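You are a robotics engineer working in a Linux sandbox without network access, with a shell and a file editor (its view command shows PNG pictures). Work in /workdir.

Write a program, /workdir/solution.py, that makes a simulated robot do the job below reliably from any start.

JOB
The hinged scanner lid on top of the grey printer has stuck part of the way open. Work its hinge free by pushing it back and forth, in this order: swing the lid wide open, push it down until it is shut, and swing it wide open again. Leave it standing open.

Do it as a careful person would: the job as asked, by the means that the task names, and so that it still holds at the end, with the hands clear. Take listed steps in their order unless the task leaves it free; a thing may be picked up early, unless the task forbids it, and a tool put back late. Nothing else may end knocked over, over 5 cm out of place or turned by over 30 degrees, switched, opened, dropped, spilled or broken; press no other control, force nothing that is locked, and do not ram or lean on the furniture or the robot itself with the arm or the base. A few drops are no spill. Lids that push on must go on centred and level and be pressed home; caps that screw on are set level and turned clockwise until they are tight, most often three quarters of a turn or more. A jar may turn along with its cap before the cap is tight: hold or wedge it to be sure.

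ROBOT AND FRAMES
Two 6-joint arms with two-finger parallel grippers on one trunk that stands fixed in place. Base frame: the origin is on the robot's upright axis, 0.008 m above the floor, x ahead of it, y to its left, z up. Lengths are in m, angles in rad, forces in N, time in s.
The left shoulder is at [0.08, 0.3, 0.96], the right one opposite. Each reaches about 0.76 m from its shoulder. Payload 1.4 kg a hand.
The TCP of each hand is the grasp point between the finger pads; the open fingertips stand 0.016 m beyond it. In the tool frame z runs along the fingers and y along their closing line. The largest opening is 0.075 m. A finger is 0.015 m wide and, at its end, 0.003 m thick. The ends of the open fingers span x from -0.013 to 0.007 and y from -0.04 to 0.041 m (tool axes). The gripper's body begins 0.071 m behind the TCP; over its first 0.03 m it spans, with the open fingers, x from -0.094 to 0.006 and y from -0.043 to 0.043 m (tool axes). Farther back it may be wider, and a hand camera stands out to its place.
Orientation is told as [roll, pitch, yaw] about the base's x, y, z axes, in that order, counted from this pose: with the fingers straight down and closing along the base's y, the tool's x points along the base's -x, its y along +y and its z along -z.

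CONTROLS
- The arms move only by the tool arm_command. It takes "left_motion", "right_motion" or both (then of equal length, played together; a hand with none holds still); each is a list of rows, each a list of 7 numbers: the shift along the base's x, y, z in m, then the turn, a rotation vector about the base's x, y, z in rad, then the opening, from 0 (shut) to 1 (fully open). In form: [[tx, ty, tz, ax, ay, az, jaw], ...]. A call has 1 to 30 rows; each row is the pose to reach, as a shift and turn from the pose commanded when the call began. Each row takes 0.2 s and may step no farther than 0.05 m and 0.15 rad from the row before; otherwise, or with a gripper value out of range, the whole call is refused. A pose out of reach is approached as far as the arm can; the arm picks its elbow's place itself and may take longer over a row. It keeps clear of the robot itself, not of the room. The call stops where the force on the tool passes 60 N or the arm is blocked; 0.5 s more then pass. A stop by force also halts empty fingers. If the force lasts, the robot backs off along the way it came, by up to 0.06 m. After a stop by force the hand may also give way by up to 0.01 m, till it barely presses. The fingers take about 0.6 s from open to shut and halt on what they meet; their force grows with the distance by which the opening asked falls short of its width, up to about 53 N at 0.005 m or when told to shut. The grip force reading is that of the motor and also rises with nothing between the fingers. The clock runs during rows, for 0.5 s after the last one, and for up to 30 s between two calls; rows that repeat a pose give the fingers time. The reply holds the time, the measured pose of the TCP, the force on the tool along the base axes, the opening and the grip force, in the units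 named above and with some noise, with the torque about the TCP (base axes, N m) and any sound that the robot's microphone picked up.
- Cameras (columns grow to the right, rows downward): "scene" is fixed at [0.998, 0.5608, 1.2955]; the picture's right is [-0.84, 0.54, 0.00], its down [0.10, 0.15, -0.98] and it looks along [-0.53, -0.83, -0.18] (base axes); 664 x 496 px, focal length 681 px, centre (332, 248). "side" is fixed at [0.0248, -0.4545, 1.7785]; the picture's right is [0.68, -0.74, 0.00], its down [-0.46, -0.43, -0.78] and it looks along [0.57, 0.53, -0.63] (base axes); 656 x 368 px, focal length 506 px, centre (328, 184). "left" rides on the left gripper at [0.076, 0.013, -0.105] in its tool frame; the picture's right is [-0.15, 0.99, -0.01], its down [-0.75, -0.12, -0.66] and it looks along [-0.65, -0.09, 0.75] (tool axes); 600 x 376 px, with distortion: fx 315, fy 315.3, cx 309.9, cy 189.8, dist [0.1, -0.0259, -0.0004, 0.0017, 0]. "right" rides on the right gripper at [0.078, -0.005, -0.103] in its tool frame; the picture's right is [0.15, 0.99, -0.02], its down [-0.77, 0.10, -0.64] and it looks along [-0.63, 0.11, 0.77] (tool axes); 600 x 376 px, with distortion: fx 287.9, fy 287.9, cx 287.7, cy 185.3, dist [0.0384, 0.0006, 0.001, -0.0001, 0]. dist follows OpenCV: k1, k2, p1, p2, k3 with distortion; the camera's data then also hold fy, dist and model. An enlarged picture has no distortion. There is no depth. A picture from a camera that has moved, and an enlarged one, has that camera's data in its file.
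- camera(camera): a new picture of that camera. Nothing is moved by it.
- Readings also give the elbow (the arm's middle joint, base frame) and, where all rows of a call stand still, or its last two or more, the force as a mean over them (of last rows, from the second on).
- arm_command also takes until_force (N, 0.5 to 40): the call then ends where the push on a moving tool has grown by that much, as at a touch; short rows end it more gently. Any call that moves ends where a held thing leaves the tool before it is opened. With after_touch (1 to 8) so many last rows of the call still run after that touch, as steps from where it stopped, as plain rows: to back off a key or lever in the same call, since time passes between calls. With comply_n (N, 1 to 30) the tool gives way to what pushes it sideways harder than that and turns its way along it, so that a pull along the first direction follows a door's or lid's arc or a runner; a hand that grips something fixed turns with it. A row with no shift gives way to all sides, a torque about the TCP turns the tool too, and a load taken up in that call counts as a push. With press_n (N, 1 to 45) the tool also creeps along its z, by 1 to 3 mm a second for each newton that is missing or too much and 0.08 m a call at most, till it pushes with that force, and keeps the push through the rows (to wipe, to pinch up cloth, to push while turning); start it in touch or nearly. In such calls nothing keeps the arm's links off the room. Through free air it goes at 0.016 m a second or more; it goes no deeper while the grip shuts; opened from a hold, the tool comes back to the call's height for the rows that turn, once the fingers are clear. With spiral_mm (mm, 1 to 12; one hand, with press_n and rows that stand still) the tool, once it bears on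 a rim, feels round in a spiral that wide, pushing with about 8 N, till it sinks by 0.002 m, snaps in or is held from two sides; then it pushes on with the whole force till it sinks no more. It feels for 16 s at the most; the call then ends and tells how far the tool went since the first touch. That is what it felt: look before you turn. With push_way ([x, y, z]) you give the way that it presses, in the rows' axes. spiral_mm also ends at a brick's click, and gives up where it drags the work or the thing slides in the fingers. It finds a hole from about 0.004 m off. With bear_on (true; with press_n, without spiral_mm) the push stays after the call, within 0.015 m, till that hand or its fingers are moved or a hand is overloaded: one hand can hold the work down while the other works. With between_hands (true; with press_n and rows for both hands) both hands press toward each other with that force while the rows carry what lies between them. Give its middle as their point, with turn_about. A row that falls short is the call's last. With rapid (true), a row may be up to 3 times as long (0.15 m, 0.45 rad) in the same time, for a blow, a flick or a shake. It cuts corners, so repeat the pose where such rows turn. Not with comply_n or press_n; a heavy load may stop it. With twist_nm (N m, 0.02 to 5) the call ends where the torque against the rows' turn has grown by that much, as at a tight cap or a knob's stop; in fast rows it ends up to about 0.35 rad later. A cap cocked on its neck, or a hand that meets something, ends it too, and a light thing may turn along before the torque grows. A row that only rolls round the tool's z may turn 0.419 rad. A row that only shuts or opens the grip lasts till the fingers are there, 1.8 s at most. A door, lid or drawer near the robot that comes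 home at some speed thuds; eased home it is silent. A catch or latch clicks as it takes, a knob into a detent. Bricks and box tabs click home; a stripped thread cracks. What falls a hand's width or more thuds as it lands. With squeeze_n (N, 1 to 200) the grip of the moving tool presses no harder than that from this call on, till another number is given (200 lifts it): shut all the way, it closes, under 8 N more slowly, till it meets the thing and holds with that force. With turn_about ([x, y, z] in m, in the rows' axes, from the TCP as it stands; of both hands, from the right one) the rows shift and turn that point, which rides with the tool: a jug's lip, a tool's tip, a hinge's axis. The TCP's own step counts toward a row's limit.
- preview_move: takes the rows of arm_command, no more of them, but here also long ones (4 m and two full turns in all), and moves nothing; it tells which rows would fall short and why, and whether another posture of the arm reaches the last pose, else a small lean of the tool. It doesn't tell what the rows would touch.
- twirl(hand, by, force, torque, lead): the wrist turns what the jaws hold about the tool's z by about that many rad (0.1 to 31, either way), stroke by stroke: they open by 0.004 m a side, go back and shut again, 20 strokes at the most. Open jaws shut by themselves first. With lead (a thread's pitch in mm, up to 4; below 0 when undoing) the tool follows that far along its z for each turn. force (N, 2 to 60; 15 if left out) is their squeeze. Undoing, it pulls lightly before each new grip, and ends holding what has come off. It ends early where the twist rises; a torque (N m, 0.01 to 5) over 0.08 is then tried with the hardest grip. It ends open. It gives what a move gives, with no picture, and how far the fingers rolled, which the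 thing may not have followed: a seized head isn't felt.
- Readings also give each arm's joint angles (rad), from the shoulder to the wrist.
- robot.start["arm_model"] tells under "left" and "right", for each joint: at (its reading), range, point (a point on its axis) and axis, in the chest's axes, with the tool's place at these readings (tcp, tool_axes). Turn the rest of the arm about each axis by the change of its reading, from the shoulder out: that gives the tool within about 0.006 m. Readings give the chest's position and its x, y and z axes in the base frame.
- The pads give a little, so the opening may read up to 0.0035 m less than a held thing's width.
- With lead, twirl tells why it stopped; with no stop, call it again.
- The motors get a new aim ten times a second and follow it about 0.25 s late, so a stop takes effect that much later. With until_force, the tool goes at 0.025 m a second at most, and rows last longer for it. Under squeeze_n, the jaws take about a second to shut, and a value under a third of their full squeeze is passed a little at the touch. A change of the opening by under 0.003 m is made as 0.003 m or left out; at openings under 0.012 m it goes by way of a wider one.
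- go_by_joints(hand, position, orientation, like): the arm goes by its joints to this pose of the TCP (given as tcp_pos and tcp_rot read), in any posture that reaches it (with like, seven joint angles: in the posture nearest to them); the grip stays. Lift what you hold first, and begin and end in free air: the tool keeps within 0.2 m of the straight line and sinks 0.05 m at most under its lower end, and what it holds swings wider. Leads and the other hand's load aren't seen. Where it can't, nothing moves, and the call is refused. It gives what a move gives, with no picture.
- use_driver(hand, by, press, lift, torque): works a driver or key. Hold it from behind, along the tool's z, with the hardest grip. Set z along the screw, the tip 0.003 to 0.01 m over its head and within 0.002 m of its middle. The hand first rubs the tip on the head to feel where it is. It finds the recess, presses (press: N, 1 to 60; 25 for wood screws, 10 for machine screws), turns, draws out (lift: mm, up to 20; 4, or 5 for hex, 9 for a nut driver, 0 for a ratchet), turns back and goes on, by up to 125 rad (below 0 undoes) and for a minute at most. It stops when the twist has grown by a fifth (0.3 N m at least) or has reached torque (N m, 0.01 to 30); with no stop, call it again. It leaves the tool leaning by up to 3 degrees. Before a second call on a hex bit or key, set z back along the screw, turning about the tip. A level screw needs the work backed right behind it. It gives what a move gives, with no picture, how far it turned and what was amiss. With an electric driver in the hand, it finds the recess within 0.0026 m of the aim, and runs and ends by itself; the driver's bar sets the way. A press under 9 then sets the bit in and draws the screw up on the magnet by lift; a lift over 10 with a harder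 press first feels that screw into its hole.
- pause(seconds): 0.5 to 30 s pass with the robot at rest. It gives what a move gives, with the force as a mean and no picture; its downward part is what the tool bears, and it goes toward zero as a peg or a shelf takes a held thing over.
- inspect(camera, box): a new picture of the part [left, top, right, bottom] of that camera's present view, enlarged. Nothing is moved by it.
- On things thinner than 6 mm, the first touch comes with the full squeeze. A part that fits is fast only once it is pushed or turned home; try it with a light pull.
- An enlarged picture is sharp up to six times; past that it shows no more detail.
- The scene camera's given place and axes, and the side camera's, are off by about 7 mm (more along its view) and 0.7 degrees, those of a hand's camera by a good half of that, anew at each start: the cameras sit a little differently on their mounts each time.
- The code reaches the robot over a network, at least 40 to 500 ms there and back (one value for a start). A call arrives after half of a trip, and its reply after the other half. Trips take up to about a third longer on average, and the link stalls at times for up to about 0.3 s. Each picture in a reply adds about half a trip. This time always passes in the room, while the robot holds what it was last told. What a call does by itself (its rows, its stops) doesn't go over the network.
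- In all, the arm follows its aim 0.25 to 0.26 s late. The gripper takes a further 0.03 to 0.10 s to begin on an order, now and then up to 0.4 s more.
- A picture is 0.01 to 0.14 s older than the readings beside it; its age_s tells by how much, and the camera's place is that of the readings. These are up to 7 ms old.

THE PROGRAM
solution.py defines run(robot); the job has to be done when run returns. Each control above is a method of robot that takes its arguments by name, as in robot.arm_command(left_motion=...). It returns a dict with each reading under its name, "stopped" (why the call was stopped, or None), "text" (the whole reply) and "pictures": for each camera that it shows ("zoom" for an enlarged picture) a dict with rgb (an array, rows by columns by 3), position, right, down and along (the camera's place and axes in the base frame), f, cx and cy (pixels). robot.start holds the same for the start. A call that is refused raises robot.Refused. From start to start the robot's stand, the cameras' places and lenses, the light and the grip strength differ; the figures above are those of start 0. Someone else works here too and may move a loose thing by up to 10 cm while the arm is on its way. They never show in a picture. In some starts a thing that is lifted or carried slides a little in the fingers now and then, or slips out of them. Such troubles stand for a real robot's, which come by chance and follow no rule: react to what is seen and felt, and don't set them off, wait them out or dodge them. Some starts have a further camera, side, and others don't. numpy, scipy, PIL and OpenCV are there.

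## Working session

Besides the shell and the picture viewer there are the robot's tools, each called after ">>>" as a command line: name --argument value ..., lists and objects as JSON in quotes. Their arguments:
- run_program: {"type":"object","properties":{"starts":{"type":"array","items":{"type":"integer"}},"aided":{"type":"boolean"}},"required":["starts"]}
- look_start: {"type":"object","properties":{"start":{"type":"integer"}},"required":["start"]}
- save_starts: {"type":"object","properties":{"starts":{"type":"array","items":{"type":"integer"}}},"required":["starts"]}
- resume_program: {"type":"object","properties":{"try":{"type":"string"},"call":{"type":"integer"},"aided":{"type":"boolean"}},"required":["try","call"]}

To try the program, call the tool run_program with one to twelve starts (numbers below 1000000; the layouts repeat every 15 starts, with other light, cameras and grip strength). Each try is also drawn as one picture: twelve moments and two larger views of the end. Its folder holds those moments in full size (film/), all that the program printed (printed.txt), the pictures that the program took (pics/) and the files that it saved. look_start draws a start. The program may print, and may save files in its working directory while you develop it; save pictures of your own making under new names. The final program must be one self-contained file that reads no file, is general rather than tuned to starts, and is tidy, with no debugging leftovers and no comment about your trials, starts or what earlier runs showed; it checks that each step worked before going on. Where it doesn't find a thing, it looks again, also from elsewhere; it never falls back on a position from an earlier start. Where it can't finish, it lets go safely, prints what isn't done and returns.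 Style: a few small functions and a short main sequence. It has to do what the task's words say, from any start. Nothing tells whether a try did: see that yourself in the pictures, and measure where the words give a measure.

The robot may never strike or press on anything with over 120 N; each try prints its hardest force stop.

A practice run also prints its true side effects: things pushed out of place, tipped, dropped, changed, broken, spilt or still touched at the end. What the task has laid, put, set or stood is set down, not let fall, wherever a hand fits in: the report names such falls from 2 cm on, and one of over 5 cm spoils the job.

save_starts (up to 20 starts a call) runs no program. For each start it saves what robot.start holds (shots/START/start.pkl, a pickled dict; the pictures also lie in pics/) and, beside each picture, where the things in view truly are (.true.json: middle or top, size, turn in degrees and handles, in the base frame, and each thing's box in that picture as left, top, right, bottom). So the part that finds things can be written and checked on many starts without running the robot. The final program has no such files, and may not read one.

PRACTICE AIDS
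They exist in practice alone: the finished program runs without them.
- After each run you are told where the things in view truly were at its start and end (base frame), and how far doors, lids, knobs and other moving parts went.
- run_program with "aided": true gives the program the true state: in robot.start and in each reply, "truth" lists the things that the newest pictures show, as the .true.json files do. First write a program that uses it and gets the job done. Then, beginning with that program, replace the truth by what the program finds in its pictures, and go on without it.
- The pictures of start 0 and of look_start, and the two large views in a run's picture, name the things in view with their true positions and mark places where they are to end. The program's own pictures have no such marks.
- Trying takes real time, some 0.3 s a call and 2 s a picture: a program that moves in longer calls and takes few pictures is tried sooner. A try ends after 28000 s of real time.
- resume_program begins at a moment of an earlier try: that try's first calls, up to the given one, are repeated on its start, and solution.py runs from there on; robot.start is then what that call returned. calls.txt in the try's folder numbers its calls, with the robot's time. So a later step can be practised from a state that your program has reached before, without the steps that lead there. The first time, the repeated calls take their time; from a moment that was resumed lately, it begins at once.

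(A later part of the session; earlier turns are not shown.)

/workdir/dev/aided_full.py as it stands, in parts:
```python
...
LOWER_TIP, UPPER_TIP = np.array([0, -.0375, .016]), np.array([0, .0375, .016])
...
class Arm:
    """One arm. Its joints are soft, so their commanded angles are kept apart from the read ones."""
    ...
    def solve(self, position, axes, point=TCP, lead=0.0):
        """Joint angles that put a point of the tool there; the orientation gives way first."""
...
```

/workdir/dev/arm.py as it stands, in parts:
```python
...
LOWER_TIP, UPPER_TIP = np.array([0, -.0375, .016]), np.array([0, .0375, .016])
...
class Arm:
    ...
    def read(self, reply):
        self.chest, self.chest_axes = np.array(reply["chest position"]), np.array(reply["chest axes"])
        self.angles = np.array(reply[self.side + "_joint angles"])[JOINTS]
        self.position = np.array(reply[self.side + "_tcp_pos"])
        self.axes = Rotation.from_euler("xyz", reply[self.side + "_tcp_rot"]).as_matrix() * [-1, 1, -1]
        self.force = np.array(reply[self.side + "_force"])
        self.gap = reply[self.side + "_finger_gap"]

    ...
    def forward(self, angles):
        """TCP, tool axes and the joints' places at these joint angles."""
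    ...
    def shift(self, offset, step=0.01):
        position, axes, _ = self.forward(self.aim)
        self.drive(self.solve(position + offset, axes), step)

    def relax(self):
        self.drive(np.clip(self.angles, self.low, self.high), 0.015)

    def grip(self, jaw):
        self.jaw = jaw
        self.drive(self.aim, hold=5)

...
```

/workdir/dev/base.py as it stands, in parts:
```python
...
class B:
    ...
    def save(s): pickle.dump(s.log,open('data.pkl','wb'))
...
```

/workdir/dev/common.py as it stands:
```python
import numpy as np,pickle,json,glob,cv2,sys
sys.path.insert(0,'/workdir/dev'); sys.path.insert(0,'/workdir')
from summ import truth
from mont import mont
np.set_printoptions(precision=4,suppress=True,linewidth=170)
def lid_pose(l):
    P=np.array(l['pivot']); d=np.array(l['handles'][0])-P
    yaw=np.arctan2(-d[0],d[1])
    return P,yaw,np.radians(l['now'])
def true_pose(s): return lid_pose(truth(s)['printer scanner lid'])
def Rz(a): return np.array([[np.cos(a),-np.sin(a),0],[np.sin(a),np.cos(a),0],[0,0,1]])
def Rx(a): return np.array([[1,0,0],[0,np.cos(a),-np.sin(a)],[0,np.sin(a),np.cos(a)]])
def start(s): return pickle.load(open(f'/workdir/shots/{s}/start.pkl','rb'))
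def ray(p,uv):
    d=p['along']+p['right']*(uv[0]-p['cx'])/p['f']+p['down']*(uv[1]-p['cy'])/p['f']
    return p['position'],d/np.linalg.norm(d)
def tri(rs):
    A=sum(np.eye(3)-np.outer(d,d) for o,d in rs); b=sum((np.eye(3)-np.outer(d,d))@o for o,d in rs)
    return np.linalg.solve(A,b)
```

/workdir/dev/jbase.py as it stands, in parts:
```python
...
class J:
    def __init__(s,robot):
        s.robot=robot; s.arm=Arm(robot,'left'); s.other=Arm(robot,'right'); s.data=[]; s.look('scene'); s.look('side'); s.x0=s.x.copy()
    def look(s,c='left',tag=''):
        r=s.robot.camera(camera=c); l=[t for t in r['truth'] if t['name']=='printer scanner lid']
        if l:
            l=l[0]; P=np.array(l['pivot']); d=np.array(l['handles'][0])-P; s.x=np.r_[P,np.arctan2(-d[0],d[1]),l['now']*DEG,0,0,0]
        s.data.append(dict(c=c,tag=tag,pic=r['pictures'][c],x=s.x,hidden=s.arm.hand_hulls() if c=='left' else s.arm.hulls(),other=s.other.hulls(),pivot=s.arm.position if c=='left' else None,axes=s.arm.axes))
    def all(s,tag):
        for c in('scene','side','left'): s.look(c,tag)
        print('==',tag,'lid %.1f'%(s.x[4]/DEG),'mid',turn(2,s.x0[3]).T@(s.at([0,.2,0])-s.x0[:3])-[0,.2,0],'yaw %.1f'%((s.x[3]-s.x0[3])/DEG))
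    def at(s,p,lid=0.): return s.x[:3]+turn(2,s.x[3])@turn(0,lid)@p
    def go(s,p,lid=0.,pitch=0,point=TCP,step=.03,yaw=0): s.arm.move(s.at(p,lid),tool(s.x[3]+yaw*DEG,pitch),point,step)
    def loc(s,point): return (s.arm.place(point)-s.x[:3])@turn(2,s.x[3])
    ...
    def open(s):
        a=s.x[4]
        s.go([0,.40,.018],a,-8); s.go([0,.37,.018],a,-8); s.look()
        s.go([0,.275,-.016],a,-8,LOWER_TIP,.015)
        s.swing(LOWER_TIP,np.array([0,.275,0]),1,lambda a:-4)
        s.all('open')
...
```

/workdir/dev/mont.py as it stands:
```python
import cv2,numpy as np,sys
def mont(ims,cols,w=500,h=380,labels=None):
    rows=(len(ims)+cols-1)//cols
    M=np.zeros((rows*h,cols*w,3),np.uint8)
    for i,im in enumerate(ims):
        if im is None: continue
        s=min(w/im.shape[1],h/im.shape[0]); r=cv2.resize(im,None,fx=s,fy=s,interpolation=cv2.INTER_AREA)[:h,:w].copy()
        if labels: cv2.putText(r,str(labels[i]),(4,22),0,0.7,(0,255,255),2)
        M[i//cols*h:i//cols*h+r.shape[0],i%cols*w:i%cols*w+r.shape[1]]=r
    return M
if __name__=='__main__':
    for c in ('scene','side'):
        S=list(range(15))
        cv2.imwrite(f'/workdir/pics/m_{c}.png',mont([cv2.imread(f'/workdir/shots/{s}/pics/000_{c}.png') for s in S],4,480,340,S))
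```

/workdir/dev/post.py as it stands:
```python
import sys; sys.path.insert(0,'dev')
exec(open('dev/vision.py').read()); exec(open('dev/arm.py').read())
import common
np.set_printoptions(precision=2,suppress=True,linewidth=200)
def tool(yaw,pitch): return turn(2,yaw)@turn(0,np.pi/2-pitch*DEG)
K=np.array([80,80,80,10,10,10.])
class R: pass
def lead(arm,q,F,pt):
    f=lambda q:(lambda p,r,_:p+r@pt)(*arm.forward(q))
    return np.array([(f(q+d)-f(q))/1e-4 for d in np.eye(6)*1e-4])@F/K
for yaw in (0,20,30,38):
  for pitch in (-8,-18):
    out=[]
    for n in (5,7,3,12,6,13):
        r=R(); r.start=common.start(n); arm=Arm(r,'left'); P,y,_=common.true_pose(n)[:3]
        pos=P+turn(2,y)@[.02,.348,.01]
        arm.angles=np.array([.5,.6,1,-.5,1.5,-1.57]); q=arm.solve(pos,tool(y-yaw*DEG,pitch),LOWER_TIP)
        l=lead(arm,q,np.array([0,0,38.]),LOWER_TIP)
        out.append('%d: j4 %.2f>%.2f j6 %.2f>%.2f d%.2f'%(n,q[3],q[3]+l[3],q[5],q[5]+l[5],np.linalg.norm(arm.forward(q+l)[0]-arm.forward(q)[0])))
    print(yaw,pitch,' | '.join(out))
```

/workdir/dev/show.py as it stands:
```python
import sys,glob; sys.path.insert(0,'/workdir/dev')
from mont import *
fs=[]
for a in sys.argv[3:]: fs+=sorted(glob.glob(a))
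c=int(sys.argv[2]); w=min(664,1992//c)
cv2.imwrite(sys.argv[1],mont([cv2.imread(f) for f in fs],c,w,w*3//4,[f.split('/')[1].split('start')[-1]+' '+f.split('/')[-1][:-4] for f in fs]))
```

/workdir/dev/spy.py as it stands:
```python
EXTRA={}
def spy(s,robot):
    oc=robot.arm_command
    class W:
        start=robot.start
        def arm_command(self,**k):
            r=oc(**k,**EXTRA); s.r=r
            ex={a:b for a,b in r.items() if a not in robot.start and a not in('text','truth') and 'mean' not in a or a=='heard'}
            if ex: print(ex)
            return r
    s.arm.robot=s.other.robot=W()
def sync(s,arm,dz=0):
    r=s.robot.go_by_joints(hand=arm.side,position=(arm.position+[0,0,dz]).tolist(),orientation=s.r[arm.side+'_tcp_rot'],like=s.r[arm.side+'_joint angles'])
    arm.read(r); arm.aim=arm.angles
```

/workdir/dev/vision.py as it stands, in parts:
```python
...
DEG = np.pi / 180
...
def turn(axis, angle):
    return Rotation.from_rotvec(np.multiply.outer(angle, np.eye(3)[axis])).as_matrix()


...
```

```bash
cd /workdir && cat > dev/t2.py <<'E'
K=np.array([80,80,80,10,10,10.])
def lead(arm,q,F,pt):
    f=lambda q:(lambda p,r,_:p+r@pt)(*arm.forward(q))
    return np.array([(f(q+d)-f(q))/1e-4 for d in np.eye(6)*1e-4])@F/K
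def path(arm,aims):
    p0,r0,_=arm.forward(arm.aim)
    rows=[np.r_[p-p0,Rotation.from_matrix(r@r0.T).as_rotvec(),arm.jaw].tolist() for p,r,_ in map(arm.forward,aims)]
    r=arm.robot.arm_command(**{arm.side+'_motion':rows}); arm.read(r); arm.aim=arm.angles if r['stopped'] else aims[-1]; return r
def nudge(s,q,base,peak,pt):
    arm=s.arm; R=turn(2,s.x[3])
    b,t=[np.clip(q+lead(arm,q,R@F,pt),arm.low,arm.high) for F in (base,peak)]
    return path(arm,[*np.linspace(arm.aim,t,13)[1:],t,t,*np.linspace(t,b,11)[1:],b])
def job(s):
    arm=s.arm; spy(s,s.robot); TIP=np.array([0,0,.016])
    arm.shift([0,0,.07],.03)
    s.go([.2,.6,.08],yaw=10); s.all('view'); a=s.x[4]
    arm.jaw=0
    s.go([0,.38,.16],0,-25,TIP); s.look(); s.go([0,.285,.06],a,-30,TIP,.015)
    s.go([0,.285,.036],6*DEG,-35,TIP,.008)
    for i in range(3): s.go([0,.285,.036],0,-35,TIP,.008)
    s.all('ajar'); print(s.loc(TIP),np.round(s.F(),1),np.round(arm.aim-arm.angles,2))
    q=arm.angles
    for F in range(12,46,3):
        r=nudge(s,q,[0,0,-4],[0,0,-F],TIP)
        if r.get('heard') or r['stopped']: break
    print('PRESS',F,s.loc(TIP),np.round(s.F(),1)); arm.relax(); s.all('shut')
    s.go([0,.37,.07],0,-25,TIP,.015); arm.grip(1)
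    s.go([0.02,.38,-.01],0,-12,LOWER_TIP,yaw=-10); s.look(); s.go([0.015,.345,-.01],0,-12,LOWER_TIP,yaw=-10); s.look()
    s.go([0.01,.304,-.008],0,-12,LOWER_TIP,.01,yaw=-10); s.look()
    for i in range(2): s.go([0.01,.305,.015],0,-12,LOWER_TIP,.01,yaw=-10)
    q=arm.angles; print(s.loc(LOWER_TIP),np.round(s.F(),1))
    for F in range(15,46,3):
        r=nudge(s,q,[0,-2,14],[0,-2,F],LOWER_TIP); print(F,s.loc(LOWER_TIP),np.round(s.F(),1))
        if s.loc(LOWER_TIP)[2]>.04 or r['stopped']: break
    print('LIFT',F); arm.relax(); s.all('popped')
def run(robot):
    s=J(robot)
    import io,contextlib
    b=io.StringIO()
    try:
        with contextlib.redirect_stdout(b): job(s)
    finally: pickle.dump(s.data,open('data.pkl','wb')); open('log.txt','w').write(b.getvalue())
E
sed -i "s/s.look('scene'); s.look('side'); s.x0/s.cams=[c for c in('scene','side','left') if c in robot.start['pictures']]; [s.look(c) for c in s.cams[:-1]]; s.x0/; s/for c in('scene','side','left'): s.look(c,tag)/for c in s.cams: s.look(c,tag)/" dev/jbase.py
cat dev/vision.py dev/arm.py dev/jbase.py dev/spy.py dev/t2.py > solution.py
```

```text
(no output)
```

>>> run_program --starts '[0,1,6,13]' --aided true

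```text
start 0: the program ran to its end; ended at 99 s after 44 calls; force stops 0; side effects: printer lid is still touched; picture: runs/017_start0/film.png
truly, at the start (base frame, m): printer scanner lid middle [0.783, -0.135, 1.017], turned to 12.0 degrees (shut 0.0, open 36.0); printer clean button middle [0.441, -0.116, 0.856], slid to -0.0 (shut 0.0, open 0.003); printer copy button middle [0.471, -0.089, 0.856], slid to -0.0 (shut 0.0, open 0.003); printer scan button middle [0.504, -0.059, 0.856], slid to -0.0 (shut 0.0, open 0.003); printer power button middle [0.538, -0.029, 0.856], slid to -0.0 (shut 0.0, open 0.003); dresser top right drawer middle [0.539, -0.124, 0.582], slid to 0.0 (shut 0.0, open 0.304); paper stack middle [0.627, -0.054, 0.737], turned -138.0 degrees; printer paper tray middle [0.634, -0.062, 0.725], slid to 0.0 (shut 0.0, open 0.17)
truly, at the end (base frame, m): printer scanner lid middle [0.776, -0.127, 0.989], turned to -0.0 degrees (shut 0.0, open 36.0); printer power button middle [0.538, -0.029, 0.856], slid to -0.0 (shut 0.0, open 0.003); printer scan button middle [0.504, -0.059, 0.856], slid to -0.0 (shut 0.0, open 0.003); printer clean button middle [0.441, -0.116, 0.856], slid to -0.0 (shut 0.0, open 0.003); printer middle [0.736, -0.101, 0.829], turned -138.0 degrees; printer copy button middle [0.471, -0.089, 0.856], slid to -0.0 (shut 0.0, open 0.003); paper stack middle [0.627, -0.054, 0.737], turned -138.0 degrees; printer paper tray middle [0.634, -0.062, 0.725], slid to 0.0 (shut 0.0, open 0.17); dresser top right drawer middle [0.539, -0.124, 0.582], slid to 0.0 (shut 0.0, open 0.304); dresser top left drawer middle [0.762, 0.073, 0.582], slid to 0.0 (shut 0.0, open 0.304)
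truly, parts that move: printer scanner lid turns from 0 (shut) to 36 (open) degrees: 12 at the start, -0 to 12 on the way, -0 at the end; printer clean button slides from 0 (shut) to 3 (open) mm: -0 at the start, -0 to -0 on the way, -0 at the end; printer copy button slides from 0 (shut) to 3 (open) mm: -0 at the start, -0 to -0 on the way, -0 at the end; printer scan button slides from 0 (shut) to 3 (open) mm: -0 at the start, -0 to -0 on the way, -0 at the end; printer power button slides from 0 (shut) to 3 (open) mm: -0 at the start, -0 to -0 on the way, -0 at the end; dresser top right drawer slides from 0 (shut) to 304 (open) mm: 0 at the start, 0 to 0 on the way, 0 at the end; printer paper tray slides from 0 (shut) to 170 (open) mm: 0 at the start, 0 to 0 on the way, 0 at the end; dresser top left drawer slides from 0 (shut) to 304 (open) mm: 0 at the start, 0 to 0 on the way, 0 at the end

start 1: the program ran to its end; ended at 85 s after 43 calls; force stops 0; side effects: the hand isn't clear of printer lid; picture: runs/017_start1/film.png
truly, at the start (base frame, m): printer scanner lid middle [0.796, -0.01, 1.023], turned to 12.0 degrees (shut 0.0, open 36.0); printer clean button middle [0.454, -0.037, 0.861], slid to -0.0 (shut 0.0, open 0.003); printer power button middle [0.539, 0.062, 0.861], slid to -0.0 (shut 0.0, open 0.003); printer copy button middle [0.48, -0.007, 0.861], slid to -0.0 (shut 0.0, open 0.003); paper stack middle [0.63, 0.049, 0.742], turned -130.0 degrees; printer paper tray middle [0.639, 0.042, 0.731], slid to 0.0 (shut 0.0, open 0.17); dresser top right drawer middle [0.552, -0.032, 0.587], slid to 0.0 (shut 0.0, open 0.304)
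truly, at the end (base frame, m): printer scanner lid middle [0.792, -0.007, 1.012], turned to 7.3 degrees (shut 0.0, open 36.0); printer copy button middle [0.48, -0.007, 0.861], slid to -0.0 (shut 0.0, open 0.003); printer middle [0.745, 0.017, 0.834], turned -130.0 degrees; printer clean button middle [0.454, -0.037, 0.861], slid to -0.0 (shut 0.0, open 0.003); paper stack middle [0.63, 0.049, 0.742], turned -130.0 degrees; printer paper tray middle [0.639, 0.042, 0.731], slid to 0.0 (shut 0.0, open 0.17); dresser top right drawer middle [0.552, -0.032, 0.587], slid to 0.0 (shut 0.0, open 0.304)
truly, parts that move: printer scanner lid turns from 0 (shut) to 36 (open) degrees: 12 at the start, 2.2 to 12 on the way, 7.3 at the end; printer clean button slides from 0 (shut) to 3 (open) mm: -0 at the start, -0 to -0 on the way, -0 at the end; printer power button slides from 0 (shut) to 3 (open) mm: -0 at the start, -0 to -0 on the way, -0 at the end; printer copy button slides from 0 (shut) to 3 (open) mm: -0 at the start, -0 to -0 on the way, -0 at the end; printer paper tray slides from 0 (shut) to 170 (open) mm: 0 at the start, 0 to 0 on the way, 0 at the end; dresser top right drawer slides from 0 (shut) to 304 (open) mm: 0 at the start, 0 to 0 on the way, 0 at the end; dresser top left drawer slides from 0 (shut) to 304 (open) mm: 0 at the start, 0 to 0 on the way, 0 at the end; printer scan button slides from 0 (shut) to 3 (open) mm: -0 at the start, -0 to -0 on the way, -0 at the end

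start 6: the program ran to its end; ended at 70 s after 39 calls; force stops 0; side effects: printer lid is still touched; picture: runs/017_start6/film.png
truly, at the start (base frame, m): printer scanner lid middle [0.798, 0.036, 1.022], turned to 11.0 degrees (shut 0.0, open 36.0); printer power button middle [0.538, 0.09, 0.862], slid to -0.0 (shut 0.0, open 0.003); printer scan button middle [0.511, 0.054, 0.862], slid to -0.0 (shut 0.0, open 0.003); paper stack middle [0.63, 0.084, 0.744], turned -127.0 degrees; printer paper tray middle [0.639, 0.077, 0.732], slid to 0.0 (shut 0.0, open 0.17); dresser top right drawer middle [0.558, -0.002, 0.588], slid to 0.0 (shut 0.0, open 0.304)
truly, at the end (base frame, m): printer scanner lid middle [0.801, 0.035, 1.027], turned to 13.5 degrees (shut 0.0, open 36.0); printer power button middle [0.538, 0.09, 0.862], slid to -0.0 (shut 0.0, open 0.003); printer scan button middle [0.511, 0.054, 0.862], slid to -0.0 (shut 0.0, open 0.003); printer middle [0.746, 0.06, 0.836], turned -127.0 degrees; printer clean button middle [0.46, -0.014, 0.862], slid to -0.0 (shut 0.0, open 0.003); printer copy button middle [0.484, 0.018, 0.862], slid to -0.0 (shut 0.0, open 0.003); paper stack middle [0.63, 0.084, 0.744], turned -127.0 degrees; printer paper tray middle [0.639, 0.077, 0.732], slid to 0.0 (shut 0.0, open 0.17); dresser top right drawer middle [0.558, -0.002, 0.588], slid to 0.0 (shut 0.0, open 0.304)
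truly, parts that move: printer scanner lid turns from 0 (shut) to 36 (open) degrees: 11 at the start, -0 to 13.5 on the way, 13.5 at the end; printer power button slides from 0 (shut) to 3 (open) mm: -0 at the start, -0 to -0 on the way, -0 at the end; printer scan button slides from 0 (shut) to 3 (open) mm: -0 at the start, -0 to -0 on the way, -0 at the end; printer paper tray slides from 0 (shut) to 170 (open) mm: 0 at the start, 0 to 0 on the way, 0 at the end; dresser top right drawer slides from 0 (shut) to 304 (open) mm: 0 at the start, 0 to 0 on the way, 0 at the end; dresser top left drawer slides from 0 (shut) to 304 (open) mm: 0 at the start, 0 to 0 on the way, 0 at the end; printer clean button slides from 0 (shut) to 3 (open) mm: -0 at the start, -0 to -0 on the way, -0 at the end; printer copy button slides from 0 (shut) to 3 (open) mm: -0 at the start, -0 to -0 on the way, -0 at the end

start 13: the program ran to its end; ended at 96 s after 45 calls; force stops 0; side effects: printer lid is still touched; picture: runs/017_start13/film.png
truly, at the start (base frame, m): printer scanner lid middle [0.768, -0.027, 1.017], turned to 10.8 degrees (shut 0.0, open 36.0); printer power button middle [0.508, 0.028, 0.858], slid to -0.0 (shut 0.0, open 0.003); paper stack middle [0.601, 0.021, 0.739], turned -127.0 degrees; printer paper tray middle [0.609, 0.014, 0.727], slid to 0.0 (shut 0.0, open 0.17); dresser top right drawer middle [0.528, -0.065, 0.584], slid to 0.0 (shut 0.0, open 0.304); shredder mode dial middle [0.444, 0.396, 0.455], turned to 0.0 degrees (shut 0.0, open 120.0)
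truly, at the end (base frame, m): printer scanner lid middle [0.761, -0.021, 0.991], turned to 0.0 degrees (shut 0.0, open 36.0); printer power button middle [0.508, 0.028, 0.858], slid to -0.0 (shut 0.0, open 0.003); printer scan button middle [0.481, -0.008, 0.858], slid to -0.0 (shut 0.0, open 0.003); printer middle [0.717, -0.003, 0.831], turned -127.0 degrees; paper stack middle [0.601, 0.021, 0.739], turned -127.0 degrees; printer paper tray middle [0.61, 0.014, 0.727], slid to 0.0 (shut 0.0, open 0.17); dresser top right drawer middle [0.528, -0.065, 0.584], slid to 0.0 (shut 0.0, open 0.304); dresser top left drawer middle [0.708, 0.172, 0.584], slid to 0.0 (shut 0.0, open 0.304)
truly, parts that move: printer scanner lid turns from 0 (shut) to 36 (open) degrees: 10.8 at the start, -0 to 10.8 on the way, 0 at the end; printer power button slides from 0 (shut) to 3 (open) mm: -0 at the start, -0 to -0 on the way, -0 at the end; printer paper tray slides from 0 (shut) to 170 (open) mm: 0 at the start, 0 to 0 on the way, 0 at the end; dresser top right drawer slides from 0 (shut) to 304 (open) mm: 0 at the start, 0 to 0 on the way, 0 at the end; shredder mode dial turns from 0 (shut) to 120 (open) degrees: 0 at the start, 0 to 0 on the way, 0 at the end; dresser top left drawer slides from 0 (shut) to 304 (open) mm: 0 at the start, 0 to 0 on the way, 0 at the end; printer clean button slides from 0 (shut) to 3 (open) mm: -0 at the start, -0 to -0 on the way, -0 at the end; printer copy button slides from 0 (shut) to 3 (open) mm: -0 at the start, -0 to -0 on the way, -0 at the end
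```

```bash
cd /workdir && for d in $(ls -d runs/*/ | tail -4); do echo $d; cat $d/log.txt; done
```

```text
runs/017_start0/
{"left joints allow a turn about the tool's z of": [2.094, -2.094]}
{"left joints allow a turn about the tool's z of": [1.222, -2.967]}
{"left joints allow a turn about the tool's z of": [0.349, -3.491]}
== view lid 12.0 mid [-0.  0.  0.] yaw 0.0
{"left joints allow a turn about the tool's z of": [0.175, -3.84]}
{"left joints allow a turn about the tool's z of": [0.175, 0.0]}
{"left joints allow a turn about the tool's z of": [0.175, 0.0]}
{"left joints allow a turn about the tool's z of": [0.175, -0.524]}
{"left joints allow a turn about the tool's z of": [0.175, -0.698]}
{"left joints allow a turn about the tool's z of": [0.175, -0.698]}
== ajar lid 2.3 mid [ 0. -0.  0.] yaw -0.0
[0.002 0.28  0.051] [ 0.7 -2.7  4.2] [-0.    0.04  0.04  0.17  0.    0.02]
{"left joints allow a turn about the tool's z of": [0.175, -0.698]}
{"left joints allow a turn about the tool's z of": [0.175, -0.698]}
{"left joints allow a turn about the tool's z of": [0.175, -0.698]}
{"left joints allow a turn about the tool's z of": [0.175, -0.698], 'heard': 'click'}
PRESS 21 [0.    0.281 0.042] [-2.3  5.4  1.7]
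{"left joints allow a turn about the tool's z of": [0.175, -0.698]}
== shut lid -0.0 mid [ 0. -0.  0.] yaw -0.0
{"left joints allow a turn about the tool's z of": [0.175, -3.84]}
{"left joints allow a turn about the tool's z of": [0.175, -3.84]}
{"left joints allow a turn about the tool's z of": [0.175, -3.84]}
{"left joints allow a turn about the tool's z of": [0.175, -3.84]}
{"left joints allow a turn about the tool's z of": [0.175, -3.665]}
{"left joints allow a turn about the tool's z of": [0.175, -3.665]}
{"left joints allow a turn about the tool's z of": [0.175, -3.665]}
[0.011 0.307 0.001] [ 0.3 -0.9 -3.8]
{"left joints allow a turn about the tool's z of": [0.175, -3.665]}
15 [0.012 0.306 0.009] [  0.7   1.9 -12.9]
{"left joints allow a turn about the tool's z of": [0.175, -3.665]}
18 [0.012 0.306 0.009] [  0.2   2.2 -12.6]
{"left joints allow a turn about the tool's z of": [0.175, -3.665]}
21 [0.012 0.306 0.009] [ -0.2   1.6 -13.5]
{"left joints allow a turn about the tool's z of": [0.349, -3.665], 'stops so far': 1, 'stopped in row 13 (left hand)': 'the arm was blocked (hand on something outside); the commanded pose is now the measured one'}
24 [0.009 0.316 0.01 ] [-4.9  9.7 -0.9]
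LIFT 24
{"left joints allow a turn about the tool's z of": [0.349, -3.665], 'stops so far': 1}
== popped lid -0.0 mid [ 0. -0.  0.] yaw -0.0
runs/017_start1/
{"left joints allow a turn about the tool's z of": [2.094, -2.094]}
{"left joints allow a turn about the tool's z of": [1.222, -2.967]}
{"left joints allow a turn about the tool's z of": [0.349, -3.491]}
== view lid 12.0 mid [0. 0. 0.] yaw 0.0
{"left joints allow a turn about the tool's z of": [0.175, -3.84]}
{"left joints allow a turn about the tool's z of": [0.175, -0.698]}
{"left joints allow a turn about the tool's z of": [0.175, -1.222]}
{"left joints allow a turn about the tool's z of": [0.175, -3.84]}
{"left joints allow a turn about the tool's z of": [0.175, -3.84]}
{"left joints allow a turn about the tool's z of": [0.175, -3.84]}
== ajar lid 2.5 mid [ 0. -0.  0.] yaw -0.0
[0.001 0.281 0.045] [ 1.4 -2.5  2.8] [-0.    0.02  0.03  0.13 -0.01  0.02]
{"left joints allow a turn about the tool's z of": [0.175, -3.84]}
{"left joints allow a turn about the tool's z of": [0.175, -3.84]}
{"left joints allow a turn about the tool's z of": [0.175, -3.84]}
{"left joints allow a turn about the tool's z of": [0.175, -3.84]}
{"left joints allow a turn about the tool's z of": [0.175, -3.84]}
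{"left joints allow a turn about the tool's z of": [0.175, -3.84], 'stops so far': 1, 'stopped in row 14 (left hand)': 'the arm was blocked (hand on something outside); the commanded pose is now the measured one'}
PRESS 27 [0.004 0.278 0.044] [-5.3 10.5  0.1]
{"left joints allow a turn about the tool's z of": [0.175, -3.84], 'stops so far': 1}
== shut lid 2.3 mid [ 0. -0.  0.] yaw -0.0
{"left joints allow a turn about the tool's z of": [0.175, -3.84], 'stops so far': 1}
{"left joints allow a turn about the tool's z of": [0.175, -3.84], 'stops so far': 1}
{"left joints allow a turn about the tool's z of": [0.175, -3.84], 'stops so far': 1}
{"left joints allow a turn about the tool's z of": [0.175, -3.84], 'stops so far': 1}
{"left joints allow a turn about the tool's z of": [0.349, -3.665], 'stops so far': 1}
{"left joints allow a turn about the tool's z of": [0.175, -3.84], 'stops so far': 1}
{"left joints allow a turn about the tool's z of": [0.175, -3.84], 'stops so far': 1}
[0.01  0.306 0.005] [ 0.6 -1.7 -3.2]
{"left joints allow a turn about the tool's z of": [0.175, -3.84], 'stops so far': 1}
15 [0.009 0.307 0.047] [  4.1  -8.7 -10. ]
LIFT 15
{"left joints allow a turn about the tool's z of": [0.175, -3.84], 'stops so far': 1}
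== popped lid 7.3 mid [-0. -0.  0.] yaw 0.0
runs/017_start13/
{"left joints allow a turn about the tool's z of": [2.094, -2.094]}
{"left joints allow a turn about the tool's z of": [1.222, -2.967]}
{"left joints allow a turn about the tool's z of": [0.349, -3.491]}
== view lid 10.8 mid [0. 0. 0.] yaw 0.0
{"left joints allow a turn about the tool's z of": [0.349, -3.84]}
{"left joints allow a turn about the tool's z of": [0.349, -3.84]}
{"left joints allow a turn about the tool's z of": [0.349, -3.84]}
{"left joints allow a turn about the tool's z of": [0.349, -3.84]}
{"left joints allow a turn about the tool's z of": [0.349, -3.84]}
{"left joints allow a turn about the tool's z of": [0.349, -3.84]}
== ajar lid 2.5 mid [ 0. -0.  0.] yaw -0.0
[0.002 0.281 0.043] [ 0.7 -1.4  2.2] [ 0.    0.02  0.02  0.11 -0.02  0.02]
{"left joints allow a turn about the tool's z of": [0.349, -3.84]}
{"left joints allow a turn about the tool's z of": [0.349, -3.84]}
{"left joints allow a turn about the tool's z of": [0.349, -3.84]}
{"left joints allow a turn about the tool's z of": [0.349, -3.84]}
{"left joints allow a turn about the tool's z of": [0.349, -3.84], 'heard': 'click'}
PRESS 24 [0.001 0.284 0.031] [ 0.8 -2.4  3.4]
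{"left joints allow a turn about the tool's z of": [0.349, -3.84]}
== shut lid -0.0 mid [ 0. -0.  0.] yaw -0.1
{"left joints allow a turn about the tool's z of": [0.349, -3.84]}
{"left joints allow a turn about the tool's z of": [0.349, -3.84]}
{"left joints allow a turn about the tool's z of": [0.349, -3.665]}
{"left joints allow a turn about the tool's z of": [0.349, -3.665]}
{"left joints allow a turn about the tool's z of": [0.349, -3.665]}
{"left joints allow a turn about the tool's z of": [0.349, -3.665]}
{"left joints allow a turn about the tool's z of": [0.349, -3.665]}
[ 0.011  0.31  -0.004] [-1.8 16.3  1. ]
{"left joints allow a turn about the tool's z of": [0.175, -3.665]}
15 [0.012 0.309 0.004] [ -0.7   6.6 -10.7]
{"left joints allow a turn about the tool's z of": [0.175, -3.665]}
18 [0.012 0.309 0.004] [  0.1   3.1 -11.2]
{"left joints allow a turn about the tool's z of": [0.175, -3.665]}
21 [0.012 0.309 0.004] [  0.1   3.3 -12.5]
{"left joints allow a turn about the tool's z of": [0.349, -3.665], 'stops so far': 1, 'stopped in row 13 (left hand)': 'the arm was blocked (hand on something outside); the commanded pose is now the measured one'}
24 [0.01  0.324 0.002] [-4.9 12.2 -1.6]
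LIFT 24
{"left joints allow a turn about the tool's z of": [0.349, -3.665], 'stops so far': 1}
== popped lid 0.0 mid [ 0. -0.  0.] yaw -0.1
runs/017_start6/
{"left joints allow a turn about the tool's z of": [2.094, -2.094]}
{"left joints allow a turn about the tool's z of": [1.222, -2.967]}
{"left joints allow a turn about the tool's z of": [0.349, -3.491]}
== view lid 11.0 mid [-0.  0.  0.] yaw 0.0
{"left joints allow a turn about the tool's z of": [0.175, -3.84]}
{"left joints allow a turn about the tool's z of": [0.175, -1.222]}
{"left joints allow a turn about the tool's z of": [0.175, -3.84]}
{"left joints allow a turn about the tool's z of": [0.175, -3.84]}
{"left joints allow a turn about the tool's z of": [0.175, -3.84]}
{"left joints allow a turn about the tool's z of": [0.175, -3.84]}
== ajar lid 2.3 mid [ 0. -0.  0.] yaw -0.1
[0.001 0.282 0.044] [ 0.1 -2.6  2.3] [-0.    0.02  0.02  0.13 -0.    0.01]
{"left joints allow a turn about the tool's z of": [0.175, -3.84], 'heard': 'click'}
PRESS 12 [-0.     0.284  0.034] [-0.7  0.6  2.2]
{"left joints allow a turn about the tool's z of": [0.175, -3.84]}
== shut lid 0.2 mid [ 0. -0.  0.] yaw -0.1
{"left joints allow a turn about the tool's z of": [0.175, -3.84]}
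{"left joints allow a turn about the tool's z of": [0.175, -3.84]}
{"left joints allow a turn about the tool's z of": [0.175, -3.84]}
{"left joints allow a turn about the tool's z of": [0.175, -3.84]}
{"left joints allow a turn about the tool's z of": [0.175, -3.84]}
{"left joints allow a turn about the tool's z of": [0.175, -3.84]}
{"left joints allow a turn about the tool's z of": [0.175, -3.84]}
[ 0.012  0.309 -0.006] [-0.7  6.2 -2.3]
{"left joints allow a turn about the tool's z of": [0.175, -3.665]}
15 [0.015 0.308 0.011] [  0.7   6.  -11.4]
{"left joints allow a turn about the tool's z of": [0.175, -3.665]}
18 [0.016 0.298 0.078] [-2.1  8.9 -7.4]
LIFT 18
{"left joints allow a turn about the tool's z of": [0.175, -3.665]}
== popped lid 13.5 mid [ 0. -0.  0.] yaw -0.0
```

```bash
cd /workdir && cat > dev/post2.py <<'E'
exec(open('dev/post.py').read().split('for yaw in')[0])
def info(arm,y,P,p,axes,pt,F,seed):
    arm.angles=np.array(seed)
    try: q=arm.solve(P+turn(2,y)@p,axes,pt)
    except Failure: return 'unreach'
    l=lead(arm,q,np.array([0,0,F]),pt); e=np.linalg.norm(Rotation.from_matrix(arm.forward(q)[1]@axes.T).as_rotvec())/DEG
    return 'e%2.0f j3 %.2f j4 %.2f>%.2f j5 %.1f j6 %.2f c%.1f'%(e,q[2],q[3],q[3]+l[3],q[4],q[5],1000*np.linalg.norm(arm.forward(q+l)[0]-arm.forward(q)[0])/abs(F))
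for n in range(15):
    r=R(); r.start=common.start(n); P,y,_=common.true_pose(n)[:3]
    print(n,((np.array([.08,-.3,.96])-P)@turn(2,y))[:2],end='; ')
print()
for name,yaw,pitch,flip in (('lift',30,-8,0),('lift',30,-8,1),('lift',20,-8,1),('press',60,-65,0),('press',60,-75,0)):
    out=[]
    for n in (5,6,13,0):
        r=R(); r.start=common.start(n); arm=Arm(r,'right'); P,y,_=common.true_pose(n)[:3]
        A=tool(y+yaw*DEG,pitch)
        if name=='lift': out.append(info(arm,y,P,[-.035,.348,.01],A@turn(2,np.pi*flip),UPPER_TIP if flip else LOWER_TIP,20,[-.4,.6,1,-.5,1.5,1.57 if flip else -1.57]))
        else: out.append(info(arm,y,P,[-.22,.32,.036],A@turn(2,-np.pi/2),np.array([0,0,.016]),-35,[-.4,.6,1,.5,1.5,0]))
    print(name,yaw,pitch,flip,' | '.join(out))
E
python3 dev/post2.py; python3 - <<'E'
import sys; sys.path.insert(0,'/workdir/dev')
from PIL import Image
a=Image.open('/workdir/runs/008_start5/pics/254_scene.png').crop((180,100,600,340)).resize((1050,600),Image.LANCZOS)
b=Image.open('/workdir/runs/008_start5/pics/259_side.png').crop((100,60,420,360)).resize((640,600),Image.LANCZOS)
c=Image.new('RGB',(1690,600)); c.paste(a,(0,0)); c.paste(b,(1050,0)); c.point(lambda v:255*(v/255)**.55).save('/tmp/a.png')
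E
```

```text
0 [-0.62  0.47]; 1 [-0.67  0.49]; 2 [-0.62  0.51]; 3 [-0.63  0.55]; 4 [-0.62  0.5 ]; 5 [-0.58  0.54]; 6 [-0.69  0.51]; 7 [-0.58  0.52]; 8 [-0.59  0.52]; 9 [-0.63  0.53]; 10 [-0.63  0.53]; 11 [-0.58  0.52]; 12 [-0.61  0.5 ]; 13 [-0.62  0.52]; 14 [-0.65  0.52]; 
lift 30 -8 0 e74 j3 0.63 j4 1.42>1.33 j5 3.0 j6 -1.94 c7.6 | e114 j3 0.24 j4 0.92>0.66 j5 2.5 j6 -1.94 c9.1 | unreach | e76 j3 0.37 j4 1.42>1.32 j5 3.0 j6 -1.94 c7.9
lift 30 -8 1 e 0 j3 1.42 j4 -0.37>-0.64 j5 2.5 j6 -1.36 c7.3 | e 4 j3 0.24 j4 0.12>-0.15 j5 2.6 j6 -1.39 c8.8 | e 0 j3 1.15 j4 -0.26>-0.50 j5 2.6 j6 -1.34 c7.5 | e 0 j3 1.09 j4 -0.18>-0.40 j5 2.7 j6 -1.30 c7.0
lift 20 -8 1 e 0 j3 1.16 j4 -0.14>-0.33 j5 2.7 j6 -1.25 c6.4 | e12 j3 0.24 j4 0.00>-0.26 j5 2.6 j6 -1.43 c8.5 | e 0 j3 0.77 j4 0.06>-0.12 j5 2.8 j6 -1.21 c6.8 | e 0 j3 0.60 j4 0.24>0.10 j5 2.8 j6 -1.12 c6.5
press 60 -65 0 e 0 j3 1.20 j4 1.09>1.33 j5 1.6 j6 -0.03 c3.9 | e 0 j3 0.36 j4 1.42>1.66 j5 1.6 j6 0.12 c4.3 | e 0 j3 1.11 j4 1.09>1.33 j5 1.6 j6 0.05 c4.1 | e 0 j3 1.21 j4 1.06>1.30 j5 1.6 j6 0.14 c4.0
press 60 -75 0 e 1 j3 0.81 j4 1.42>1.51 j5 1.6 j6 -0.03 c3.0 | e10 j3 0.36 j4 1.42>1.66 j5 1.6 j6 0.12 c4.3 | e 2 j3 0.70 j4 1.42>1.52 j5 1.6 j6 0.05 c3.3 | e 0 j3 0.79 j4 1.41>1.49 j5 1.6 j6 0.14 c3.1
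```

View /tmp/a.png

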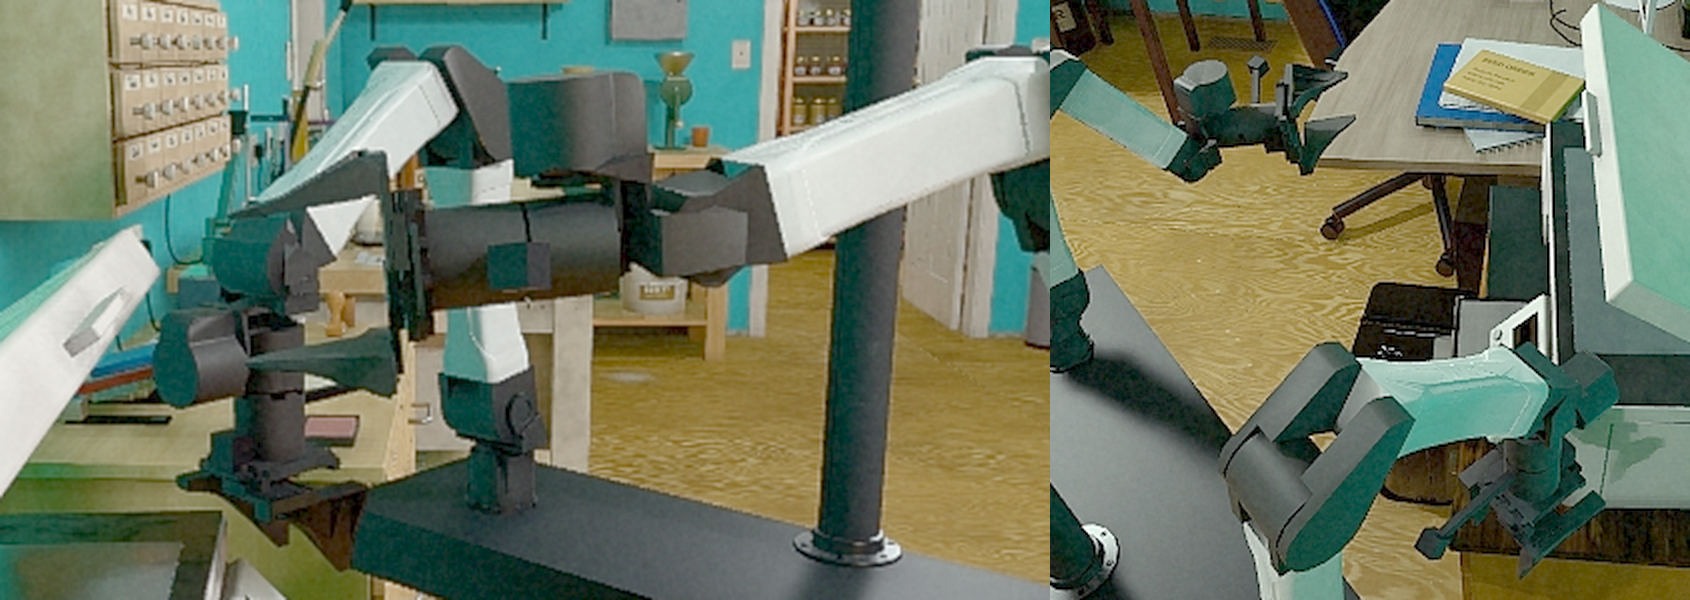

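```bash
cd /workdir && sed -i "s/and 'mean' not in a or/and 'mean' not in a and 'allow' not in a and 'so far' not in a or/" dev/spy.py && sed -n '1,/^def job/p' dev/t2.py | head -n -1 > dev/force.py && cat > dev/t1.py <<'E'
def run(robot):
    s=J(robot); arm=s.arm; spy(s,robot); TIP=np.array([0,0,.016]); R=turn(2,s.x[3])
    def rep(t): s.look('left'); print(t,s.loc(TIP),np.round(s.F(),1),'gap',arm.gap,s.r['left_gripper_force'],'lid %.1f'%(s.x[4]/DEG))
    s.go([0,.37,.07],0,-25,TIP,.015) if not setattr(arm,'jaw',0) else 0
    s.go([.085,.36,-.012],0,0,TIP); s.go([.085,.32,-.012],0,0,TIP); s.go([.085,.306,-.012],0,0,TIP); rep('near')
    for i in range(6):
        arm.shift(R@[0,-.002,0]); 
        if s.F()[1]>8: break
    rep('touch')
    for i in range(3):
        p=s.loc(TIP); s.go(p+[0,0,.02],0,0,TIP,.008); rep('up')
    for i in range(8):
        arm.shift(R@[0,-.002,0]); print(s.loc(TIP),np.round(s.F(),1))
        if s.F()[1]>14: break
    rep('in')
    for j in (.1,.2,.3):
        arm.grip(j); rep('open')
    s.all('end')
E
cat dev/vision.py dev/arm.py dev/jbase.py dev/spy.py dev/force.py dev/t1.py > solution.py; sed -n 18,28p runs/017_start13/calls.txt | tr '\n' ';'
```

```text
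18 30.0 s camera;19 35.6 s arm_command;20 41.2 s arm_command;21 46.8 s arm_command;22 52.4 s arm_command;23 58.0 s arm_command;24 59.4 s arm_command;25 59.5 s camera;26 59.7 s camera;27 59.8 s camera;28 62.9 s arm_command;
```

>>> resume_program --try "017_start13" --call 24 --aided true

```text
start 13: the program crashed; ended at 59 s after 0 calls; force stops 0; side effects: the hand isn't clear of printer lid; picture: runs/018_start13/film.png
truly, at the start (base frame, m): printer scanner lid middle [0.768, -0.027, 1.017], turned to 10.8 degrees (shut 0.0, open 36.0); printer power button middle [0.508, 0.028, 0.858], slid to -0.0 (shut 0.0, open 0.003); paper stack middle [0.601, 0.021, 0.739], turned -127.0 degrees; printer paper tray middle [0.609, 0.014, 0.727], slid to 0.0 (shut 0.0, open 0.17); dresser top right drawer middle [0.528, -0.065, 0.584], slid to 0.0 (shut 0.0, open 0.304); shredder mode dial middle [0.444, 0.396, 0.455], turned to 0.0 degrees (shut 0.0, open 120.0)
truly, at the end (base frame, m): printer scanner lid middle [0.761, -0.021, 0.991], turned to -0.0 degrees (shut 0.0, open 36.0); printer power button middle [0.508, 0.028, 0.858], slid to -0.0 (shut 0.0, open 0.003); printer scan button middle [0.481, -0.008, 0.858], slid to -0.0 (shut 0.0, open 0.003); printer middle [0.717, -0.003, 0.831], turned -127.0 degrees; printer clean button middle [0.43, -0.076, 0.858], slid to -0.0 (shut 0.0, open 0.003); printer copy button middle [0.454, -0.044, 0.858], slid to -0.0 (shut 0.0, open 0.003); paper stack middle [0.601, 0.021, 0.739], turned -127.0 degrees; printer paper tray middle [0.61, 0.014, 0.727], slid to 0.0 (shut 0.0, open 0.17); dresser top right drawer middle [0.528, -0.065, 0.584], slid to 0.0 (shut 0.0, open 0.304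); dresser top left drawer middle [0.708, 0.172, 0.584], slid to 0.0 (shut 0.0, open 0.304)
truly, parts that move: printer scanner lid turns from 0 (shut) to 36 (open) degrees: 10.8 at the start, -0 to 10.8 on the way, -0 at the end; printer power button slides from 0 (shut) to 3 (open) mm: -0 at the start, -0 to -0 on the way, -0 at the end; printer paper tray slides from 0 (shut) to 170 (open) mm: 0 at the start, 0 to 0 on the way, 0 at the end; dresser top right drawer slides from 0 (shut) to 304 (open) mm: 0 at the start, 0 to 0 on the way, 0 at the end; shredder mode dial turns from 0 (shut) to 120 (open) degrees: 0 at the start, 0 to 0 on the way, 0 at the end; dresser top left drawer slides from 0 (shut) to 304 (open) mm: 0 at the start, 0 to 0 on the way, 0 at the end; printer scan button slides from 0 (shut) to 3 (open) mm: -0 at the start, -0 to -0 on the way, -0 at the end; printer clean button slides from 0 (shut) to 3 (open) mm: -0 at the start, -0 to -0 on the way, -0 at the end
Traceback (most recent call last):
  File "solution.py", line 371, in run
    s=J(robot); arm=s.arm; spy(s,robot); TIP=np.array([0,0,.016]); R=turn(2,s.x[3])
  File "solution.py", line 310, in __init__
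    s.robot=robot; s.arm=Arm(robot,'left'); s.other=Arm(robot,'right'); s.data=[]; s.cams=[c for c in('scene','side','left') if c in robot.start['pictures']]; [s.look(c) for c in s.cams[:-1]]; s.x0=s.x.copy()
                                                                                                                                                                                                      ^^^
AttributeError: 'J' object has no attribute 'x'
```

```bash
cd /workdir && sed -i "s/if c in robot.start\['pictures'\]\]/if c in (robot.start.get('pictures') or ('scene','left'))]/" dev/jbase.py && cat dev/vision.py dev/arm.py dev/jbase.py dev/spy.py dev/force.py dev/t1.py > solution.py
```

```text
(no output)
```

>>> resume_program --try "017_start13" --call 24 --aided true

```text
start 13: the program ran to its end; ended at 86 s after 26 calls; force stops 0; side effects: printer lid is still touched; picture: runs/019_start13/film.png
truly, at the start (base frame, m): printer scanner lid middle [0.768, -0.027, 1.017], turned to 10.8 degrees (shut 0.0, open 36.0); printer power button middle [0.508, 0.028, 0.858], slid to -0.0 (shut 0.0, open 0.003); paper stack middle [0.601, 0.021, 0.739], turned -127.0 degrees; printer paper tray middle [0.609, 0.014, 0.727], slid to 0.0 (shut 0.0, open 0.17); dresser top right drawer middle [0.528, -0.065, 0.584], slid to 0.0 (shut 0.0, open 0.304); shredder mode dial middle [0.444, 0.396, 0.455], turned to 0.0 degrees (shut 0.0, open 120.0)
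truly, at the end (base frame, m): printer scanner lid middle [0.761, -0.021, 0.991], turned to 0.0 degrees (shut 0.0, open 36.0); printer middle [0.717, -0.003, 0.831], turned -127.0 degrees; printer clean button middle [0.43, -0.076, 0.858], slid to -0.0 (shut 0.0, open 0.003); paper stack middle [0.601, 0.021, 0.739], turned -127.0 degrees; printer scan button middle [0.481, -0.008, 0.858], slid to -0.0 (shut 0.0, open 0.003); printer paper tray middle [0.61, 0.014, 0.727], slid to 0.0 (shut 0.0, open 0.17); printer copy button middle [0.454, -0.044, 0.858], slid to -0.0 (shut 0.0, open 0.003); dresser top left drawer middle [0.708, 0.172, 0.584], slid to 0.0 (shut 0.0, open 0.304); dresser top right drawer middle [0.528, -0.065, 0.584], slid to 0.0 (shut 0.0, open 0.304)
truly, parts that move: printer scanner lid turns from 0 (shut) to 36 (open) degrees: 10.8 at the start, -0 to 10.8 on the way, 0 at the end; printer power button slides from 0 (shut) to 3 (open) mm: -0 at the start, -0 to -0 on the way, -0 at the end; printer paper tray slides from 0 (shut) to 170 (open) mm: 0 at the start, 0 to 0 on the way, 0 at the end; dresser top right drawer slides from 0 (shut) to 304 (open) mm: 0 at the start, 0 to 0 on the way, 0 at the end; shredder mode dial turns from 0 (shut) to 120 (open) degrees: 0 at the start, 0 to 0 on the way, 0 at the end; printer scan button slides from 0 (shut) to 3 (open) mm: -0 at the start, -0 to -0 on the way, -0 at the end; printer clean button slides from 0 (shut) to 3 (open) mm: -0 at the start, -0 to -0 on the way, -0 at the end; printer copy button slides from 0 (shut) to 3 (open) mm: -0 at the start, -0 to -0 on the way, -0 at the end
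near [ 0.085  0.307 -0.01 ] [-1.8  7.3  3.3] gap 0.0 40.5 lid -0.0
touch [ 0.085  0.307 -0.011] [-3.8 12.2  3.1] gap 0.0 41.3 lid -0.0
up [ 0.085  0.307 -0.01 ] [-3.3 10.3 -2.1] gap 0.0 41.6 lid -0.0
up [ 0.084  0.307 -0.009] [-0.9  7.  -3.4] gap 0.0 41.3 lid -0.0
up [ 0.084  0.307 -0.008] [-0.7  5.5 -4.2] gap 0.0 41.2 lid -0.0
[ 0.084  0.307 -0.008] [-1.7  8.5 -3.2]
[ 0.084  0.307 -0.008] [-3.9 12.1 -1.8]
[ 0.084  0.307 -0.008] [-4.9 16.3 -1.9]
in [ 0.084  0.307 -0.008] [-4.9 16.3 -1.9] gap 0.0 40.5 lid -0.0
open [ 0.085  0.307 -0.013] [-4.2 15.1 -2.4] gap 0.0077 0.1 lid -0.0
open [ 0.085  0.307 -0.016] [-5.5 17.3 -1.7] gap 0.0143 0.1 lid 0.0
open [ 0.085  0.308 -0.019] [-4.2 15.4 -2.6] gap 0.022 0.1 lid 0.0
== end lid 0.0 mid [0. 0. 0.] yaw 0.0
```

```bash
cd /workdir && ls runs/019_start13/pics/*png | tr '\n' ' '; python3 dev/show.py /tmp/a.png 2 $(ls runs/019_start13/pics/*left.png | tail -5 | sed -n '1p;2p;4p') $(ls runs/019_start13/pics/*scene.png | tail -1)
```

```text
runs/019_start13/pics/037_scene.png runs/019_start13/pics/043_left.png runs/019_start13/pics/045_left.png runs/019_start13/pics/048_left.png runs/019_start13/pics/050_left.png runs/019_start13/pics/052_left.png runs/019_start13/pics/057_left.png runs/019_start13/pics/059_left.png runs/019_start13/pics/062_left.png runs/019_start13/pics/064_left.png runs/019_start13/pics/065_scene.png runs/019_start13/pics/066_left.png 
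```

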